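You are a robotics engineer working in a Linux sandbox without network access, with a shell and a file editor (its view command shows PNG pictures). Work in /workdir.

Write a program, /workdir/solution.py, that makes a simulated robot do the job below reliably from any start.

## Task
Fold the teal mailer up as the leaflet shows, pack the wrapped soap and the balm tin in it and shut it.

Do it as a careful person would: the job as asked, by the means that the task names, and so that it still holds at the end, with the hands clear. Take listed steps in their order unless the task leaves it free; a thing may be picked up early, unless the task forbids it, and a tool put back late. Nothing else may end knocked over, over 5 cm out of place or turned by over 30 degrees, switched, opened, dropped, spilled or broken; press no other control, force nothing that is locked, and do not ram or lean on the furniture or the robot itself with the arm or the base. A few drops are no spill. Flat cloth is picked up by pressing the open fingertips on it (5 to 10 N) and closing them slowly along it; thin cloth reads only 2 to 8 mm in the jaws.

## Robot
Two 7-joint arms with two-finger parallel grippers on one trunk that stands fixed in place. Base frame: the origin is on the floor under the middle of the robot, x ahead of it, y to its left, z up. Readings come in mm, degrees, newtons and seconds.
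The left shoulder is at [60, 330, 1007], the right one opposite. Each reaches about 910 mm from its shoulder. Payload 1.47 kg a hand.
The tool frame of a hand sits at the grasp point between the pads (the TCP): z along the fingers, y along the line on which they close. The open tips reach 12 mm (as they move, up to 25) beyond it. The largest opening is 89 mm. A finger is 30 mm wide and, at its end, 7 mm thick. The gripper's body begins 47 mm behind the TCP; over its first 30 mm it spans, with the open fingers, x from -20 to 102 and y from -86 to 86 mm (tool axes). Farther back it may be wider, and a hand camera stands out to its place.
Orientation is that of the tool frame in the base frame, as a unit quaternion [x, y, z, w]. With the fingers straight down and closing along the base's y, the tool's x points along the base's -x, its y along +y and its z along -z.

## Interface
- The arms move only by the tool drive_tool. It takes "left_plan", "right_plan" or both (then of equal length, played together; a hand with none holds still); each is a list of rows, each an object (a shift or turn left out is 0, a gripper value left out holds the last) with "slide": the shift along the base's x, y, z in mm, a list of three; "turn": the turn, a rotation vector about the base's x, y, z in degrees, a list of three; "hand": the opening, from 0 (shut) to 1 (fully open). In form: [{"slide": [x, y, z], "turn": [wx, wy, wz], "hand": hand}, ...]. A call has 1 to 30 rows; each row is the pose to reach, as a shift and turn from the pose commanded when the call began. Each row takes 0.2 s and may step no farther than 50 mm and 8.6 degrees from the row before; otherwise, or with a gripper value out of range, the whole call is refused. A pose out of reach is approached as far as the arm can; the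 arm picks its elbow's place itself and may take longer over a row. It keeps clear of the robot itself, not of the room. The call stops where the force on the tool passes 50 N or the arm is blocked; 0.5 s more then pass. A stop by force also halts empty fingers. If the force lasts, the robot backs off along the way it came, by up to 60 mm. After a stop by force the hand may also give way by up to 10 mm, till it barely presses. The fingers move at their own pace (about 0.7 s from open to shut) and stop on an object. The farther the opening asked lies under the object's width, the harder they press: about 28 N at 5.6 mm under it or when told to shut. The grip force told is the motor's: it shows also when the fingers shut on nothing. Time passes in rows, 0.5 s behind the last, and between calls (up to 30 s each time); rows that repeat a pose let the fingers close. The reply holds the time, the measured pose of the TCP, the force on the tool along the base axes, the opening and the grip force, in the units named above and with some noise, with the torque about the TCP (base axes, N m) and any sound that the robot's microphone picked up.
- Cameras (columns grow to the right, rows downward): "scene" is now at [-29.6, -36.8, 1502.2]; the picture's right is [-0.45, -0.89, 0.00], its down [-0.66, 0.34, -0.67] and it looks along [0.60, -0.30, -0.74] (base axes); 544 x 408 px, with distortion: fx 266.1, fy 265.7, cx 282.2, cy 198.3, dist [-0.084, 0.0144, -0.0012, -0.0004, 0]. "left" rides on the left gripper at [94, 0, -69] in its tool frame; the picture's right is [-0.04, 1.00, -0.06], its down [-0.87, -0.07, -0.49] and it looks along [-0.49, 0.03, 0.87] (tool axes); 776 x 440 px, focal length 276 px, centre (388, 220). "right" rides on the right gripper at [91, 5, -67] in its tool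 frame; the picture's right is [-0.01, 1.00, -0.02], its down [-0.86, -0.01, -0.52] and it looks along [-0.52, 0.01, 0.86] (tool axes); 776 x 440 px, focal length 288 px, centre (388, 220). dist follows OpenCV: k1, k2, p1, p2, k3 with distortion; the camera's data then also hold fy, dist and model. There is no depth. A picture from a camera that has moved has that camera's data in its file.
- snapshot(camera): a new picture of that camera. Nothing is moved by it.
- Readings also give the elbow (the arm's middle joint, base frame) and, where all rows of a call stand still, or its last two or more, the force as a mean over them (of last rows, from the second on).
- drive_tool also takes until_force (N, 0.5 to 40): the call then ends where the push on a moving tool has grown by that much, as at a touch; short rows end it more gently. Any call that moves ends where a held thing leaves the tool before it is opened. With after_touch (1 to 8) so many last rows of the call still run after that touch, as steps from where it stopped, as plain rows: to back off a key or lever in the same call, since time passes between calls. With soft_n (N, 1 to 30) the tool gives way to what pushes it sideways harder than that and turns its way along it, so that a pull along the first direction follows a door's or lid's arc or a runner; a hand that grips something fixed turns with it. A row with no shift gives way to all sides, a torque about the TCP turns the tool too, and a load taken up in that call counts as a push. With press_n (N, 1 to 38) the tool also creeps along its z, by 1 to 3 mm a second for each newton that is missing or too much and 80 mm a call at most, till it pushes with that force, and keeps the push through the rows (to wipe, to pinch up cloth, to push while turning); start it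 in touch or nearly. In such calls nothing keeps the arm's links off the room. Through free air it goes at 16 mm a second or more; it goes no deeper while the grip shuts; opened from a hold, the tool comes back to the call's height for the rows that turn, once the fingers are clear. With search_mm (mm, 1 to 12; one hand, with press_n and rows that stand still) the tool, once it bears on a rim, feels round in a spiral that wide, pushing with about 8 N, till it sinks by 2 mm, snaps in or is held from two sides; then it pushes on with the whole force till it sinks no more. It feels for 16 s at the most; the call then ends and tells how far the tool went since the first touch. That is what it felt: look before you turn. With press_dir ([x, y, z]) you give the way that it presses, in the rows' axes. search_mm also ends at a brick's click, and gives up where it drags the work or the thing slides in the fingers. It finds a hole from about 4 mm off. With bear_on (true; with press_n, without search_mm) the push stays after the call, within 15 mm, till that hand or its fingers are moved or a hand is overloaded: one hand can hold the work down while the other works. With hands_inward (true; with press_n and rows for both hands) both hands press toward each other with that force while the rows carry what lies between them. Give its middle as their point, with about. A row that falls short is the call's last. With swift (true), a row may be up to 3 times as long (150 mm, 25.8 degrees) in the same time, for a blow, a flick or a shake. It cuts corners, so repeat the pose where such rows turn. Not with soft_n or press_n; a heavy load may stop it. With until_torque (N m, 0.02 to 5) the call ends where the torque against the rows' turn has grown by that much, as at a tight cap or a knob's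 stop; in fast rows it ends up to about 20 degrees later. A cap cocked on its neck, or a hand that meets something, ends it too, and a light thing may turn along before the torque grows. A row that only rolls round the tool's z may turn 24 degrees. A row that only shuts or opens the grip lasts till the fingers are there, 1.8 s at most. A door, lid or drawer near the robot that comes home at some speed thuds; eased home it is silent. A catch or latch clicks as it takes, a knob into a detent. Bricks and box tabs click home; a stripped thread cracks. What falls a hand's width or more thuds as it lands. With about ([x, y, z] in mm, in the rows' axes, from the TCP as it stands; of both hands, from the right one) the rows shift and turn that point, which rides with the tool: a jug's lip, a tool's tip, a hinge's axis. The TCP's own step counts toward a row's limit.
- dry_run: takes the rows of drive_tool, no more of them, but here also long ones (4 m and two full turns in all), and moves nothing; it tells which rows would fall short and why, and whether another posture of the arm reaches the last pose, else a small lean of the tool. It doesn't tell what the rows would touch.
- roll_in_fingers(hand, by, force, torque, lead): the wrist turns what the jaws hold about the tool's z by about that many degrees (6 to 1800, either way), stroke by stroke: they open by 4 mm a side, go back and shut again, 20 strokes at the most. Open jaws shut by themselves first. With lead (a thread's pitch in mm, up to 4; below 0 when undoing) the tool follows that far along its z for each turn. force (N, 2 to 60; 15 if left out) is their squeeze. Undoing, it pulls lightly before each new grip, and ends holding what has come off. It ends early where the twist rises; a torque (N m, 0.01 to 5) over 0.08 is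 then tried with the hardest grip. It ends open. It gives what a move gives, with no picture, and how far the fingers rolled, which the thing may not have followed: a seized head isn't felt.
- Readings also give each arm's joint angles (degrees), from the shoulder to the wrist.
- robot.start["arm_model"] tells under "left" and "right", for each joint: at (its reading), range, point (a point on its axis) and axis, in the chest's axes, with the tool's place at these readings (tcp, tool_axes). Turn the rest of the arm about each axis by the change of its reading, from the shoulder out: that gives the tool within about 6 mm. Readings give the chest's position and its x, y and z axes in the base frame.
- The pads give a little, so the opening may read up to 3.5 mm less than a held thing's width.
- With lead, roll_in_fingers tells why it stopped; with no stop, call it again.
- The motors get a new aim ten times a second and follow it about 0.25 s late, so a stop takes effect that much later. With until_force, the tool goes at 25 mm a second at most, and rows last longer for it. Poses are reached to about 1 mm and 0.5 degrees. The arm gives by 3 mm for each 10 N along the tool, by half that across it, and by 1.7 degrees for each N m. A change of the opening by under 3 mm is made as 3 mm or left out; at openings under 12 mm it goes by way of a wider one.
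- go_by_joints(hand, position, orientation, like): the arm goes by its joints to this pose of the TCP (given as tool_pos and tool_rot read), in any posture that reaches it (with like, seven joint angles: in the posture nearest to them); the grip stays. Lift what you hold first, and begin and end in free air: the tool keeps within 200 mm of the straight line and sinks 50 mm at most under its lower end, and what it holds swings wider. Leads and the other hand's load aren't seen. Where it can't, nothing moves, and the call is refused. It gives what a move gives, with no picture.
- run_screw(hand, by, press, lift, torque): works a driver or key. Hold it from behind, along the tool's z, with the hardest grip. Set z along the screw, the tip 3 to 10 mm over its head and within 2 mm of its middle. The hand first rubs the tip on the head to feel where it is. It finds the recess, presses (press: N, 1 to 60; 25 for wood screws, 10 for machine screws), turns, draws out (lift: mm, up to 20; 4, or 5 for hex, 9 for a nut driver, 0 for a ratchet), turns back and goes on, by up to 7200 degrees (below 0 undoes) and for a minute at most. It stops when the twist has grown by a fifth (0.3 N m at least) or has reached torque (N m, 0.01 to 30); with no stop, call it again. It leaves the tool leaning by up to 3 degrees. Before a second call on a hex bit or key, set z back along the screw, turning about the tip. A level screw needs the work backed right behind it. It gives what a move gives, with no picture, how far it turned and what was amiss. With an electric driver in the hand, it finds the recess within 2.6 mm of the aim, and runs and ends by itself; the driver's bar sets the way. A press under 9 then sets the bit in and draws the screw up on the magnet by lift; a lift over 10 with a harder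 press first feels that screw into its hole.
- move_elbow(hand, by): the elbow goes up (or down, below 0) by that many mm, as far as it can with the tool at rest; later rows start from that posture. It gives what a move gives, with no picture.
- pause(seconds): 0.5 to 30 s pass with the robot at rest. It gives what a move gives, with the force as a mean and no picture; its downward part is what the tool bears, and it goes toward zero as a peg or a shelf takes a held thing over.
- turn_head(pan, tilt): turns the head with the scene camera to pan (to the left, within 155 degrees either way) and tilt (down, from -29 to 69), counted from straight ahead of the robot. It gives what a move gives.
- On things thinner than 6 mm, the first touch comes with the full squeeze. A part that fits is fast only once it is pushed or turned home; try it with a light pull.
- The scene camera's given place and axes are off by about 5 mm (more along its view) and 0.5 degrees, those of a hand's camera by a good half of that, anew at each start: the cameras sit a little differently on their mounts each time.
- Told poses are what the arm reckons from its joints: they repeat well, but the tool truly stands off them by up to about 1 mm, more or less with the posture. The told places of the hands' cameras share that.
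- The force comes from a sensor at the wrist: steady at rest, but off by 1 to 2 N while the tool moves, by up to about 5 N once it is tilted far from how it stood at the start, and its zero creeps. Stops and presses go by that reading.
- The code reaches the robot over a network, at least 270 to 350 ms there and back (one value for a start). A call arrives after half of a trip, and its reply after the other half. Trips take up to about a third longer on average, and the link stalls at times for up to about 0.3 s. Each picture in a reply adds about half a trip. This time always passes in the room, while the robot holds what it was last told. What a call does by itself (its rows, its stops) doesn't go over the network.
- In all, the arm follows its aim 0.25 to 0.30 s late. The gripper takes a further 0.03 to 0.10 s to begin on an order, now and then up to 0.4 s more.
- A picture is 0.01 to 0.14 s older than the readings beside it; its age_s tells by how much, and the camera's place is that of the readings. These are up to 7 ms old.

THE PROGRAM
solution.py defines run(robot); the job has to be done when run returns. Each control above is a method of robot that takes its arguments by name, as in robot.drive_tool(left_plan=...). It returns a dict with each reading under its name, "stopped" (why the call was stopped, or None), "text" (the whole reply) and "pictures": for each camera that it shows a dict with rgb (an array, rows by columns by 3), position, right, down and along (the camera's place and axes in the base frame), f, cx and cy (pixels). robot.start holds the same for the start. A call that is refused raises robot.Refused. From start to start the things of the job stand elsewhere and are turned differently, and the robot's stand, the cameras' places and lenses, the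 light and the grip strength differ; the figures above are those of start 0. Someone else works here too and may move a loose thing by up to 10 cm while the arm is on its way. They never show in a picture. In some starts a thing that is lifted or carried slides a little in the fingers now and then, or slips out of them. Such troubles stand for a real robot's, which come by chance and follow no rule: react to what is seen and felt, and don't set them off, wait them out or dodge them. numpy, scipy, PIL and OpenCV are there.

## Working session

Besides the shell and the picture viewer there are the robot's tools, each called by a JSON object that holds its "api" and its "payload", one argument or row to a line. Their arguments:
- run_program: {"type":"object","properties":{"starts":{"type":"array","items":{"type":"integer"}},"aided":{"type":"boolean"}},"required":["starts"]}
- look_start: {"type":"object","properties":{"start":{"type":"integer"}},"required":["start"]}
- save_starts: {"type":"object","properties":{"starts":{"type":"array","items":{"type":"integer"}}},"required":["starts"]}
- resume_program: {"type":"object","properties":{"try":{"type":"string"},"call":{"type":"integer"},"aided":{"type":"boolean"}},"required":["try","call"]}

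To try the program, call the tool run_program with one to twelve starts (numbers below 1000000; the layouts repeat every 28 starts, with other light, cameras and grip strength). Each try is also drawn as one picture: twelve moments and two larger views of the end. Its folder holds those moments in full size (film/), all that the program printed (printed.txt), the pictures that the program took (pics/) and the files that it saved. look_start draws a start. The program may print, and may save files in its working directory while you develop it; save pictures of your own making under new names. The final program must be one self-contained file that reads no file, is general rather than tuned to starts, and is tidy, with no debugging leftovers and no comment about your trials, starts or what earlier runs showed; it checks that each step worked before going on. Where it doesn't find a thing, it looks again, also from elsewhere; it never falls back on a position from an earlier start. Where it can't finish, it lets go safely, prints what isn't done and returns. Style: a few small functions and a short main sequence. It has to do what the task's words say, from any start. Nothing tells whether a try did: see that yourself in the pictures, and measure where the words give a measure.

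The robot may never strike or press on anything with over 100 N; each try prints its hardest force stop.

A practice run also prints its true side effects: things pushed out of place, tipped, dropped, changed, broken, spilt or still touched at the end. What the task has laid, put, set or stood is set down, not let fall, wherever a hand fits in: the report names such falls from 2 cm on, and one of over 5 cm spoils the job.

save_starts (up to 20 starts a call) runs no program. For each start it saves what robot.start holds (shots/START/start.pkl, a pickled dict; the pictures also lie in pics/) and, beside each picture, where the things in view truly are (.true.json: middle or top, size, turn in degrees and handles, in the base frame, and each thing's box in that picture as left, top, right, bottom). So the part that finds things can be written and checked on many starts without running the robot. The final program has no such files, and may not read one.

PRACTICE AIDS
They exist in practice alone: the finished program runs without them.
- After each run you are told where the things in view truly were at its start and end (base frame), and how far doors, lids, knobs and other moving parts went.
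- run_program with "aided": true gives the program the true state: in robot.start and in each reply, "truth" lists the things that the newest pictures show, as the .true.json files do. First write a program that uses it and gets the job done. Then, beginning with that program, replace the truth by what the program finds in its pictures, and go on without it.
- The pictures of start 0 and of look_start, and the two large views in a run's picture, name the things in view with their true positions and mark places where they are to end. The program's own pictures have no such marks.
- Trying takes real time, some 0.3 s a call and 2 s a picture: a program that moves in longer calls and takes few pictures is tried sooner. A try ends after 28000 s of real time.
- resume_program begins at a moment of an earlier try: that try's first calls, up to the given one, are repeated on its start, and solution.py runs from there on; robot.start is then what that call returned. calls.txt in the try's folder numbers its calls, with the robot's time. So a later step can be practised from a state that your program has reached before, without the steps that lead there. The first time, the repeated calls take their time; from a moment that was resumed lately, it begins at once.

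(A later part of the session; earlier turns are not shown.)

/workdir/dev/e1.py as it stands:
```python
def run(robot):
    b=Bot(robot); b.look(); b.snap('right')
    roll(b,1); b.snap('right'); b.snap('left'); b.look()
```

```bash
cd /workdir && cat mk.sh && cat dev/base2.py
```

```text
cd /workdir; cat dev/kin.py dev/base2.py dev/steps.py dev/e1.py > solution.py
import pickle
A=lambda *v: np.array(v,float)
cs=lambda a:np.cos(np.radians(a)); sn=lambda a:np.sin(np.radians(a))
HAND={1:'right',-1:'left'}
def tip_reach(opening):
    y=opening/2-8.95
    return np.sqrt(55**2-y*y)-30.0
def rotz(a): return Rot.from_euler('z',a,degrees=True)
def tcp(v):
    """v: tips' middle xyz, camera azimuth, lean towards x and y, opening"""
    R=Rot.from_rotvec([-v[5],v[4],0],degrees=True)*rotz(v[3])*Rot.from_euler('x',180,degrees=True)
    return v[:3]-R.apply([0,0,tip_reach(max(v[6],0))]),R
class Bot:
    def __init__(s,robot):
        s.r=robot; s.last=robot.start; s.cmd={}; s.v={}; s.T={}; s.verbose=False
        if 'left_tool_pos' not in s.last: s.last=robot.pause(seconds=0.5)
        s.note(robot.start)
        s.o=np.zeros(3); s.yaw=0
        if 'arm_model' in robot.start: s.ch={k:Chain(robot.start,h) for k,h in HAND.items()}
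        for k in HAND: s.sync(k)
    def note(s,r):
        s.fresh=set()
        tr=r.get('truth') or []
        if isinstance(tr,dict): tr=tr.get('things',[])
        for t in tr: s.T[t['name']]=t; s.fresh.add(t['name'])
    def read(s,k,n): return np.array(s.last[HAND[k]+'_'+n],float)
    def sync(s,k,turn=True):
        p=s.read(k,'tool_pos'); R=Rot.from_quat(s.read(k,'tool_rot')) if turn else s.cmd[k][1]
        s.cmd[k]=(p,R)
        up=-R.apply([0,0,1]); h=np.hypot(*up[:2]); lean=up[:2]/max(h,1e-9)*np.degrees(np.arctan2(h,up[2]))
        x=(Rot.from_rotvec([lean[1],-lean[0],0],degrees=True)*R).apply([1,0,0])
        az=np.degrees(np.arctan2(p[1]+330*k,p[0]-60)) if k not in s.v else s.v[k][3]
        cam=az+(np.degrees(np.arctan2(x[1],x[0]))-az+180)%360-180
        o=s.v[k][6] if k in s.v else float(s.read(k,'opening'))*(s.read(k,'opening')>1)
        s.v[k]=np.r_[p+R.apply([0,0,tip_reach(o)]),cam,lean,o]
    def W(s,k,p,cam,lean=(0,0),o=0):
        """pose of hand k, written as for the right hand"""
        F=rotz(s.yaw)
        return np.r_[s.o+F.apply([k*p[0],p[1],p[2]]),s.yaw+90+k*(cam-90),F.apply([k*lean[0],lean[1],0])[:2],o]
    def tip(s,k):
        p=s.read(k,'tool_pos')+Rot.from_quat(s.read(k,'tool_rot')).apply([0,0,tip_reach(s.read(k,'opening'))])
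        return rotz(-s.yaw).apply(p-s.o)*(k,1,1)
    def force(s,k): return rotz(-s.yaw).apply(s.read(k,'ft_force'))*(k,1,1)
    def go(s,k,*path,**kw): return s.move({k:path},**kw)
    def move(s,paths,step=30,deg=8,tag='',**kw):
        N=max(len(v) for v in paths.values())
        rows={k:[s.v[k]] for k in paths}
        for i in range(N):
            d={k:v[min(i,len(v)-1)]-rows[k][-1] for k,v in paths.items()}
            n=int(np.ceil(max([1]+[max(np.linalg.norm(e[:3])/step,(abs(e[3])+np.linalg.norm(e[4:6]))/deg) for e in d.values()])))
            for k in rows: rows[k]+=[rows[k][-1]+d[k]*j/n for j in range(1,n+1)]
        for a in range(1,len(next(iter(rows.values()))),30):
            plan={}
            for k in rows:
                p0,R0=s.cmd[k]; L=plan[HAND[k]+'_plan']=[]
                for v,u in zip(rows[k][a:a+30],rows[k][a-1:]):
                    p,R=tcp(v); L.append(dict(slide=(p-p0).tolist(),turn=(R*R0.inv()).as_rotvec(degrees=True).tolist()))
                    if abs(v[6]-u[6])>1e-6: L[-1]['hand']=float(np.clip(v[6]/88.8,0,1))
            s.last=s.r.drive_tool(**plan,**kw); s.note(s.last)
            odd=[l for l in s.last['text'].split('\n') if not l.startswith(('left_','right_','chest','head','clock','left joints','right joints','stops so far','hardest press')) and 'changed by as much' not in l and 'push stays' not in l]
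            for k in rows:
                s.v[k]=rows[k][a:a+30][-1]; s.cmd[k]=tcp(s.v[k])
                if s.last['stopped'] or 'press_n' in kw: s.sync(k,False)
            if odd: print('   !',' | '.join(odd)[:260])
            if any('leant' in l or 'reach' in l for l in odd) or (s.last['stopped'] and 'until_force' not in kw): s.verbose=True; s.say('EXIT',list(rows)); raise SystemExit
            if s.last['stopped']: break
        if tag: s.say(tag,list(rows))
        return s.last
    def say(s,tag,ks=()):
        ab=lambda n:''.join(w[0] for w in n.split()[2:])
        print(f"{s.last.get('clock')} {tag}",*[f"{HAND[k][0]}{np.round(s.tip(k),1).tolist()} F{np.round(s.force(k),1).tolist()} o{s.read(k,'opening'):.0f}".replace(', ',',')+(f" q{np.round(s.read(k,'joint angles')).astype(int).tolist()}".replace(', ',',') if s.verbose else '') for k in ks],
          ' '.join(f"{ab(n)}={s.T[n]['now']:.0f}" for n in sorted(s.fresh) if 'now' in s.T[n] and n.startswith('teal') and abs(s.T[n]['now'])>=1),
          *([f"M{s.T['teal mailer']['centre']} {s.T['teal mailer']['yaw']} t{s.T['teal mailer']['tilt']}".replace('.0','').replace(', ',',')] if 'teal mailer' in s.fresh else []))
    def pause(s,t,tag='',ks=()):
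        s.last=s.r.pause(seconds=t); s.note(s.last)
        if tag: s.say(tag,ks)
    def snap(s,c,name=None):
        r=s.r.snapshot(camera=c); s.note(r)
        if name: pickle.dump((r,{k:v for k,v in s.last.items() if k!='pictures'}),open(name+'.pkl','wb'))
        return r
    def joints(s,k,v):
        p,R=tcp(v); az=np.degrees(np.arctan2(p[1]+330*k,p[0]-60))
        q,e=s.ch[k].ik(p,R,[k*az,10,0,110,0,60,-k*(v[3]-az)])
        s.last=s.r.go_by_joints(hand=HAND[k],position=p.tolist(),orientation=R.as_quat().tolist(),like=q.tolist()); s.note(s.last); s.v[k]=np.r_[v[:6],s.v[k][6]]; s.sync(k)
        print('joints',k,q.round().tolist(),round(e,1),s.read(k,'joint angles').round().tolist(),s.last['stopped'])
    def fr(s):
        m=s.T['teal mailer']; s.o=A(*m['centre'][:2],m['foot_top_z'][0]); s.yaw=m['yaw']
    def ang(s,n): return s.T['teal mailer '+n]['now']
    def up(s,k,z,**kw):
        v=s.v[k].copy(); v[2]=s.o[2]+z; s.go(k,v,**kw); s.sync(k)
    def travel(s,k,v,z):
        if s.v[k][2]<s.o[2]+z-5: s.up(k,z)
        b=v.copy(); b[2]=max(b[2],s.o[2]+z)
        s.go(k,b,b,v,v); s.sync(k)
    def hold(s,k,p,cam,lean,z=100,o=0,n=35):
        s.travel(k,s.W(k,A(*p)+(0,0,14),cam,lean,o),z)
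        s.go(k,s.W(k,A(*p)-(0,0,8),cam,lean,o),step=1.5,until_force=3)
        s.go(k,*[s.v[k]]*10,press_n=n,press_dir=[0,0,-1],bear_on=True,soft_n=2)
        s.go(k,*[s.v[k]]*3,press_n=n,press_dir=[0,0,-1],bear_on=True,tag='hold')
    def release(s,k,z=100):
        s.go(k,*[s.v[k]]*8,press_n=1,press_dir=[0,0,-1],soft_n=1,tag='released'); s.up(k,z)
    def look(s,tag='look'): s.snap('scene'); s.fr(); s.say(tag)
```

```bash
cd /workdir && cat dev/steps.py && cat dev/e1.py && cat dev/model.py && cat dev/coll.py && cat dev/kin.py && cat dev/vis.py
```

```text
def shift(v,d): return v+np.r_[d,0,0,0,0]
DOWN=dict(press_dir=[0,0,-1],bear_on=True)
class Flap:
    def __init__(s,b,k,hinge,out,R,cam,lean=(0,0)):
        s.b,s.k,s.h,s.u,s.R,s.cam,s.lean=b,k,A(*hinge,0),A(*out,0),R,cam,A(*lean); s.z0=0; s.off=0
    def at(s,x,z,l=0): return s.b.W(s.k,s.h+s.u*(x+15+s.off)+(0,0,z+s.z0),s.cam,s.lean*l)
    def pose(s,a,d,pre):
        x,z=(s.R*cs(a),s.R*sn(a)-d) if a<=90 else ((s.R-d)*cs(a),(s.R-d)*sn(a))
        return s.at(x+1.5*sn(a)-pre,max(z+1.5*(1-cs(a)),min(d,1)),np.clip((a-35)/25,0,1))
    def pry(s,N,top):
        b,k=s.b,s.k; u=s.at(1,0)[:3]-s.at(0,0)[:3]
        b.travel(k,s.at(s.R+8,6),80)
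        b.go(k,s.at(s.R+8,-6),step=1,until_force=2)
        b.go(k,b.v[k],b.v[k],shift(b.v[k],-u*(8+N*.5)),step=1,press_n=3,**DOWN,tag='slide')
        for j in range(3):
            f=b.force(k)@s.u
            if f>N-1: break
            b.go(k,shift(b.v[k],-u*(N+1-f)*.7),step=.7,press_n=3,**DOWN,tag='slide')
        s.z0=b.tip(k)[2]; s.off=(b.tip(k)-s.h)@s.u-15-s.R
        for a0 in (0,top/2): b.go(k,*[b.v[k]+s.pose(a,0,0)-s.pose(a0,0,0) for a in a0+np.linspace(0,top/2,14)[1:]],tag='pry')
        b.pause(3)
        b.go(k,s.at(s.R+16,s.R*sn(top/2)),s.at(s.R+16,8),step=10); b.sync(k); b.say('let go')
    def swing(s,a0,a1,d,pre,step=None,tag='swing'):
        aa=np.linspace(a0,a1,int(abs(a1-a0)/3)+2)
        s.b.go(s.k,*[s.pose(a,d,np.interp(a,(15,50),(pre,2))) for a in aa],step=step or s.R/15,tag=tag)
def back(b):
    f=Flap(b,1,(104,56.5),(0,1),153,75,(15,0))
    f.pry(8,34)
    b.go(1,f.at(f.R+5,1),step=3); f.swing(1,45,5,6); f.swing(45,88,5,6); b.pause(3)
    b.go(1,*[f.pose(a,5,0) for a in range(80,39,-10)],f.at(165,85),step=25,tag='rel')
    b.release(-1); b.hold(-1,(185,0,3),270,(15,-15)); b.look()
    f.off=0
    b.travel(1,f.at(160,50),50)
    f.swing(36,90,32,2); f.swing(90,125,32,2)
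    for a in (130,135,140,145): f.swing(a-5,a,32,2)
    b.pause(8,'held',[1])
    b.go(1,*[f.pose(a,32,0) for a in range(140,59,-10)],step=25,tag='rel'); b.look()
def ear(b,k,e):
    ori=(-15,(28,-26)) if e>0 else (0,(15,0))
    Q=lambda x,y,z=24:b.W(k,(x,e*y,z),*ori)
    b.go(k,Q(180,90,65),Q(160,90),Q(136,90)); b.sync(k); b.verbose=True; b.say('behind',[k]); b.verbose=False
    b.go(k,Q(136,70),Q(133,52),Q(121,37),Q(105,26),step=7,tag='90')
    b.go(k,Q(88,23),Q(80,26),step=5,tag='80')
    b.go(k,Q(75,29),step=3,tag='75')
    b.pause(5,'held',[k])
    b.go(k,Q(95,15),Q(140,10,35),Q(175,10,70),step=20,tag='rel')
def side(b,k):
    f=Flap(b,k,(93,0),(1,0),122,0)
    f.pry(7,34)
    b.go(k,f.at(f.R+5,1),step=3); f.swing(1,45,5,6); f.swing(45,70,5,6)
    for a in (80,90,100,110): f.swing(a-10,a,5+(a-70)/3,0)
    b.pause(3,'held',[k])
    b.go(k,*[f.pose(a,15,0) for a in range(100,39,-10)],f.at(135,85),step=25,tag='rel')
def roll(b,k,cam=90,lean=(0,-20),y=-20):
    Q=lambda x,z,o=45:b.W(k,(x,y,z),cam,lean,o)
    def face(f,r=38):
        a=min(90,.65*f); return 93-7*sn(a)-r*sn(f)+1.5*cs(f),60+7*cs(a)+r*cs(f)+1.5*sn(f)+15*sn(-lean[1])
    b.go(k,b.W(k,(220,y,120),0)); b.go(k,Q(220,120),Q(210,92)); b.sync(k); b.verbose=True; b.say('',[k]); b.verbose=False
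    b.go(k,Q(170,100),Q(125,108),step=8,tag='up')
    b.go(k,*[Q(face(f)[0]+29,face(f)[1]) for f in range(0,46,15)],step=5,tag='45')
    b.go(k,*[Q(face(f)[0]+29,face(f)[1]) for f in range(60,91,15)],step=5,tag='90')
    for f in range(105,166,15):
        x,z=face(f); b.go(k,Q((x+97)/2,z,97-x),step=4,tag=f'{f}')
    b.go(k,*[Q(89.5,30,0)]*4,tag='pinch')
    b.pause(2,'wait',[k])
    b.go(k,*[Q(89.5,30,30)]*4,tag='open')
    b.go(k,Q(89.5,90,30),Q(150,120,30),tag='out')
def run(robot):
    b=Bot(robot); b.look(); b.snap('right')
    roll(b,1); b.snap('right'); b.snap('left'); b.look()
def rect(x0, x1, y0, y1):
    return [(x0, y0), (x1, y0), (x1, y1), (x0, y1)]


def mirrored(half):
    return half + [(-x, y) for x, y in half[::-1]]


# The cut of the card. name: (parent, direction from its crease outwards, place of the crease, outline)
PANELS = {
    'base': (None, (0, 1), 0, rect(-93, 93, -56.5, 56.5)),
    'front': ('base', (0, -1), 56.5, mirrored([(4, -104.5), (9, -108.5), (11, -114.7), (90, -114.7), (90, -56.5)])),
    'back': ('base', (0, 1), 56.5, rect(-90, 90, 56.5, 115.3)),
    'lid': ('back', (0, 1), 115.3, rect(-82, 82, 115.3, 224)),
    'tuck': ('lid', (0, 1), 224, mirrored([(77, 224), (77, 257), (74.3, 267), (67, 274.3), (57, 277)])),
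}
for k in (1, -1):
    for name, parent, crease, outline in [
        ('front ear', 'front', 90, [(90, -60), (141.5, -60), (141.5, -97), (116, -111.5), (90, -112)]),
        ('back ear', 'back', 90, [(90, 60), (141.5, 60), (141.5, 97), (116, 111.5), (90, 112)]),
        ('outer', 'base', 93, rect(93, 151.5, -57.5, 57.5)),
        ('top', ('outer', k), 151.5, rect(151.5, 158.5, -55, 55)),
        ('inner', ('top', k), 158.5, [(158.5, -53), (215, -50), (215, 50), (158.5, 53)]),
        ('wing', 'lid', 82, [(82, 118), (89, 118.7), (99, 123), (111, 133), (121, 146), (132, 164), (132, 200), (82, 216)]),
    ]:
        PANELS[name, k] = (parent, (k, 0), crease, [(k * x, y) for x, y in outline])


def placings(angles):
    """For each panel the turn and shift that take it from the flat card to its folded place."""
    out = {None: (np.eye(3), np.zeros(3))}
    for name, (parent, (ux, uy), crease, _) in PANELS.items():
        turn = Rot.from_rotvec(np.radians(angles.get(name, 0)) * np.array([uy, -ux, 0])).as_matrix()
        point = np.array([ux * crease, uy * crease, 1.5])
        R, t = out[parent]
        out[name] = (R @ turn, t + R @ (point - turn @ point))
    return out
import numpy as np, cv2
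from scipy.spatial.transform import Rotation as Rot
from scipy.spatial import cKDTree
exec(open('/workdir/dev/kin.py').read()); exec(open('/workdir/dev/base2.py').read()); exec(open('/workdir/dev/model.py').read())
def box(x,y,z,s=3):
    g=np.stack(np.meshgrid(*[np.linspace(a,b,int(abs(b-a)/s)+2) for a,b in(x,y,z)],indexing='ij'),-1)
    return np.vstack([g[i].reshape(-1,3) for i in(0,-1)]+[g[:,i].reshape(-1,3) for i in(0,-1)]+[g[:,:,i].reshape(-1,3) for i in(0,-1)])
from functools import lru_cache
@lru_cache(None)
def hand(o):
    t=tip_reach(o); h=o/2
    fing=np.vstack([box((-15,15),(s*h,s*(h+w)),(t-a,t-b),2) for s in(1,-1) for w,a,b in((6.5,0,8),(12.5,8,42))])
    body=[box((-15,15),(s*h,s*(h+w)),(t-a,t-b)) for s in(1,-1) for w,a,b in((22,42,52),(35,52,75))]
    body+=[box((-21,21),(-47,47),(-47,-80)),box((-37,37),(-50,50),(-80,-150))]
    a=np.linspace(0,6.28,60); body+=[np.c_[45*np.cos(a),45*np.sin(a),0*a+z] for z in range(-150,-290,-5)]
    return dict(finger=fing,body=np.vstack(body),cam=np.vstack([box((78,105),(-25,25),(-55,-88)),box((30,90),(-15,15),(-85,-130))]))
def hpts(k,p,cam,lean=(0,0),o=0):
    p,R=tcp(np.r_[k*p[0],p[1],p[2],90+k*(cam-90),k*lean[0],lean[1],o])
    return {n:p+R.apply(v) for n,v in hand(o).items()}
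FL={}
for n,(_,_,_,o) in PANELS.items():
    o=np.array(o,np.float32); g=np.stack(np.meshgrid(np.arange(-216,217,2.),np.arange(-116,280,2.)),-1).reshape(-1,2)
    g=g[(g>=o.min(0)-1).all(1)&(g<=o.max(0)+1).all(1)]
    g=g[[cv2.pointPolygonTest(o,tuple(map(float,q)),False)>=0 for q in g]]; FL[n]=np.c_[g,0*g[:,0]+1.5]
def check(tag,ang,*hands,thr=12):
    T=placings(ang); out=[]; H=[hpts(*h) for h in hands]
    for h,hp in zip(hands,H):
        for part,P in hp.items():
            tr=cKDTree(P)
            if P[:,2].min()<thr and part!='finger': out.append(f'{h[0]}{part}-table {P[:,2].min():.0f}')
            for n in PANELS:
                d=tr.query(FL[n]@T[n][0].T+T[n][1],distance_upper_bound=thr+2)[0].min()-1.5
                if d<thr: out.append(f"{h[0]}{part}-{n if isinstance(n,str) else n[0]+str(n[1])} {d:.0f}")
    if len(H)==2: out.append('hands %.0f'%cKDTree(np.vstack(list(H[0].values()))).query(np.vstack(list(H[1].values()))[::3])[0].min())
    print(tag,'; '.join(out))
import numpy as np
from scipy.spatial.transform import Rotation as Rot
class Chain:
    def __init__(s,start,h):
        m=start['arm_model'][h]
        s.q0=np.array(m['at']); s.lim=np.array(m['range']); s.axis=np.array(m['axis'],float)
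        s.axis/=np.linalg.norm(s.axis,axis=1)[:,None]
        o=np.array(start['chest position'])
        s.point=np.array(m['point'])+o; s.tcp=np.array(m['tcp'])+o; s.R0=np.array(m['tool_axes']).T
        s.K=[np.cross(np.eye(3),a) for a in s.axis]
    def fk(s,q):
        R=np.eye(3); t=np.zeros(3); P=[];W=[]
        for a,K,p,d in zip(s.axis,s.K,s.point,np.radians(q-s.q0)):
            P.append(R@p+t); W.append(R@a)
            Q=np.eye(3)+np.sin(d)*K+(1-np.cos(d))*K@K
            t=t+R@(p-Q@p); R=R@Q
        return R@s.tcp+t,R@s.R0,np.array(P),np.array(W)
    def ik(s,p,R,q,pref=None,w=(0,0,1,0,.3,0,0.05),it=60):
        q=np.array(q,float); Rm=R.as_matrix(); w=np.array(w); pref=np.zeros(7) if pref is None else np.array(pref)
        for i in range(it):
            x,Q,P,W=s.fk(q)
            e=np.r_[(p-x)/300,Rot.from_matrix(Rm@Q.T).as_rotvec()]
            J=np.vstack([np.cross(W,x-P).T/300,W.T])
            Ji=J.T@np.linalg.inv(J@J.T+1e-3*np.eye(6))
            dq=Ji@e+(i<it-8)*0.3*(np.eye(7)-np.linalg.pinv(J)@J)@(w*np.radians(pref-q))
            dq*=min(1,0.4/(np.abs(dq).max()+1e-9))
            q=np.clip(q+np.degrees(dq),s.lim[:,0]+2,s.lim[:,1]-2); q[3]=max(q[3],28)
        return q,np.linalg.norm(e)*300
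import numpy as np, cv2, pickle
def proj(c,P):
    d=np.asarray(P,float)-c['position']
    z=d@c['along']; x=d@c['right']/z; y=d@c['down']/z
    if 'dist' in c:
        k1,k2,p1,p2,k3=c['dist']; r2=x*x+y*y; k=1+k1*r2+k2*r2**2+k3*r2**3
        x,y=x*k+2*p1*x*y+p2*(r2+2*x*x), y*k+p1*(r2+2*y*y)+2*p2*x*y
    u=c['cx']+c['f']*x; v=c['cy']+c.get('fy',c['f'])*y
    u=np.where(z>1,u,-1e4)
    return np.stack([u,v],-1)
def ortho(c,centre,yaw,z,xr,yr,s):
    a=np.radians(yaw); X=np.array([np.cos(a),np.sin(a),0]); Y=np.array([-np.sin(a),np.cos(a),0])
    xs=np.arange(xr[0],xr[1],1/s); ys=np.arange(yr[1],yr[0],-1/s)
    gx,gy=np.meshgrid(xs,ys)
    P=np.array([centre[0],centre[1],z])+gx[...,None]*X+gy[...,None]*Y
    uv=proj(c,P).astype(np.float32)-0.5
    return cv2.remap(c['rgb'],uv[...,0],uv[...,1],cv2.INTER_CUBIC)
def load(f,cam):
    return pickle.load(open(f,'rb'))[0]['pictures'][cam]
import json,glob
def truth(s):
    seen={}
    for f in glob.glob(f'/workdir/shots/{s}/pics/*.true.json'):
        for t in json.load(open(f))['things']: seen[t['name']]=t
    return seen
def start(s): return pickle.load(open(f'/workdir/shots/{s}/start.pkl','rb'))
```

```bash
cd /workdir && ls runs/037_start16 runs/037_start16/pics runs/037_start16/film && cat runs/037_start16/printed.txt && tail -22 runs/037_start16/calls.txt | cut -c1-150
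```

```text
runs/037_start16:
calls.txt
film
film.png
pics
printed.txt
solution.py

runs/037_start16/film:
00_212s.png
01_224s.png
02_239s.png
03_239s.png
04_252s.png
05_269s.png
06_283s.png
07_297s.png
08_313s.png
09_313s.png
10_330s.png
11_330s.png

runs/037_start16/pics:
172_scene.json
172_scene.png
173_right.json
173_right.png
189_right.json
189_right.png
190_left.json
190_left.png
191_scene.json
191_scene.png
297.2 look bw=76 fw=78 l=5 rbe=80 rfe=81 riw=1 rwt=11 M[478,-177,734] -98 t0
303.2  r[209.3,-20.2,91.9] F[0.3,0.5,-0.5] o45 q[0,-18,-10,166,-9,12,6] bw=76 fw=78 l=5 rbe=80 rfe=81 riw=1 rlw=1 row=51 rwt=11 M[478,-177,734] -98 t0
306.4 up r[124.9,-19.5,107.9] F[1.1,-0.0,-0.2] o44 bw=75 fw=78 l=5 rbe=88 rfe=88 riw=3 rlw=1 row=86 rwt=14 M[478,-177,734] -98 t0
309.2 45 r[93.0,-19.6,99.6] F[1.9,1.6,1.5] o44 bw=75 fw=78 l=5 rbe=94 rfe=95 riw=12 rlw=1 row=91 rwt=28 M[478,-177,734] -98 t0
311.9 90 r[77.9,-20.0,70.3] F[1.8,0.3,2.6] o45 bw=76 fw=78 l=5 rbe=100 rfe=98 riw=28 rlw=1 row=92 rwt=59 M[478,-177,734] -98 t0
313.3 105 r[73.0,-19.4,60.2] F[1.7,1.0,2.6] o48 bw=76 fw=78 l=5 rbe=102 rfe=100 riw=39 rlw=1 row=92 rwt=62 M[478,-177,734] -98 t0
314.7 120 r[73.5,-19.3,50.4] F[0.8,1.0,3.7] o46 bw=76 fw=78 l=5 rbe=100 rfe=100 riw=63 rlw=1 row=92 rwt=56 M[478,-177,734] -98 t0
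316.2 135 r[75.5,-19.1,41.7] F[-1.1,-1.2,8.0] o40 bw=76 fw=78 l=5 rbe=97 rfe=97 riw=87 rlw=1 row=92 rwt=50 M[478,-177,734] -98 t0
317.4 150 r[78.3,-18.8,39.0] F[-0.2,-5.2,23.2] o35 bw=76 fw=78 l=5 rbe=94 rfe=94 riw=102 rlw=1 row=91 rwt=45 M[478,-177,734] -98 t0
319.1 165 r[83.1,-18.0,35.5] F[0.5,-3.7,23.7] o25 bw=76 fw=78 l=5 rbe=89 rfe=89 riw=109 rlw=1 row=89 rwt=44 M[478,-177,734] -98 t0
320.7 pinch r[84.5,-17.9,33.9] F[-6.3,0.5,9.3] o22 bw=77 fw=78 l=5 rbe=89 rfe=89 riw=113 rlw=1 row=90 rwt=44 M[478,-177,734] -98 t0
323.5 wait r[85.4,-17.7,33.3] F[-6.1,2.2,5.4] o20 bw=78 fw=79 l=5 rbe=89 rfe=89 riw=115 rlw=1 row=90 rwt=46 M[478,-177,734] -98 t0
326.2 open r[88.1,-19.3,30.1] F[-1.3,1.5,2.5] o30 bw=79 fw=79 l=5 rbe=89 rfe=89 riw=112 rlw=1 row=90 rwt=48 M[478,-177,734] -98 t0
328.9 out r[150.4,-19.6,119.7] F[0.9,0.2,-0.1] o30 bw=79 fw=79 l=5 rbe=80 rfe=81 riw=67 rlw=1 row=52 rwt=31 M[478,-177,734] -98 t0
328.9 look bw=79 fw=79 l=5 rfe=81 riw=67 rlw=1 row=52 rwt=31 M[478,-177,734] -98 t0
125 290.8 s drive_tool
126 294.6 s pause
127 297.2 s drive_tool
128 297.5 s snapshot
129 297.9 s snapshot
130 299.3 s drive_tool
131 303.2 s drive_tool
132 306.4 s drive_tool
133 309.2 s drive_tool
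134 311.9 s drive_tool
135 313.3 s drive_tool
136 314.7 s drive_tool
137 316.2 s drive_tool
138 317.4 s drive_tool
139 319.1 s drive_tool
140 320.7 s drive_tool
141 323.5 s pause
142 326.2 s drive_tool
143 328.9 s drive_tool
144 329.1 s snapshot
145 329.6 s snapshot
146 330.0 s snapshot
```

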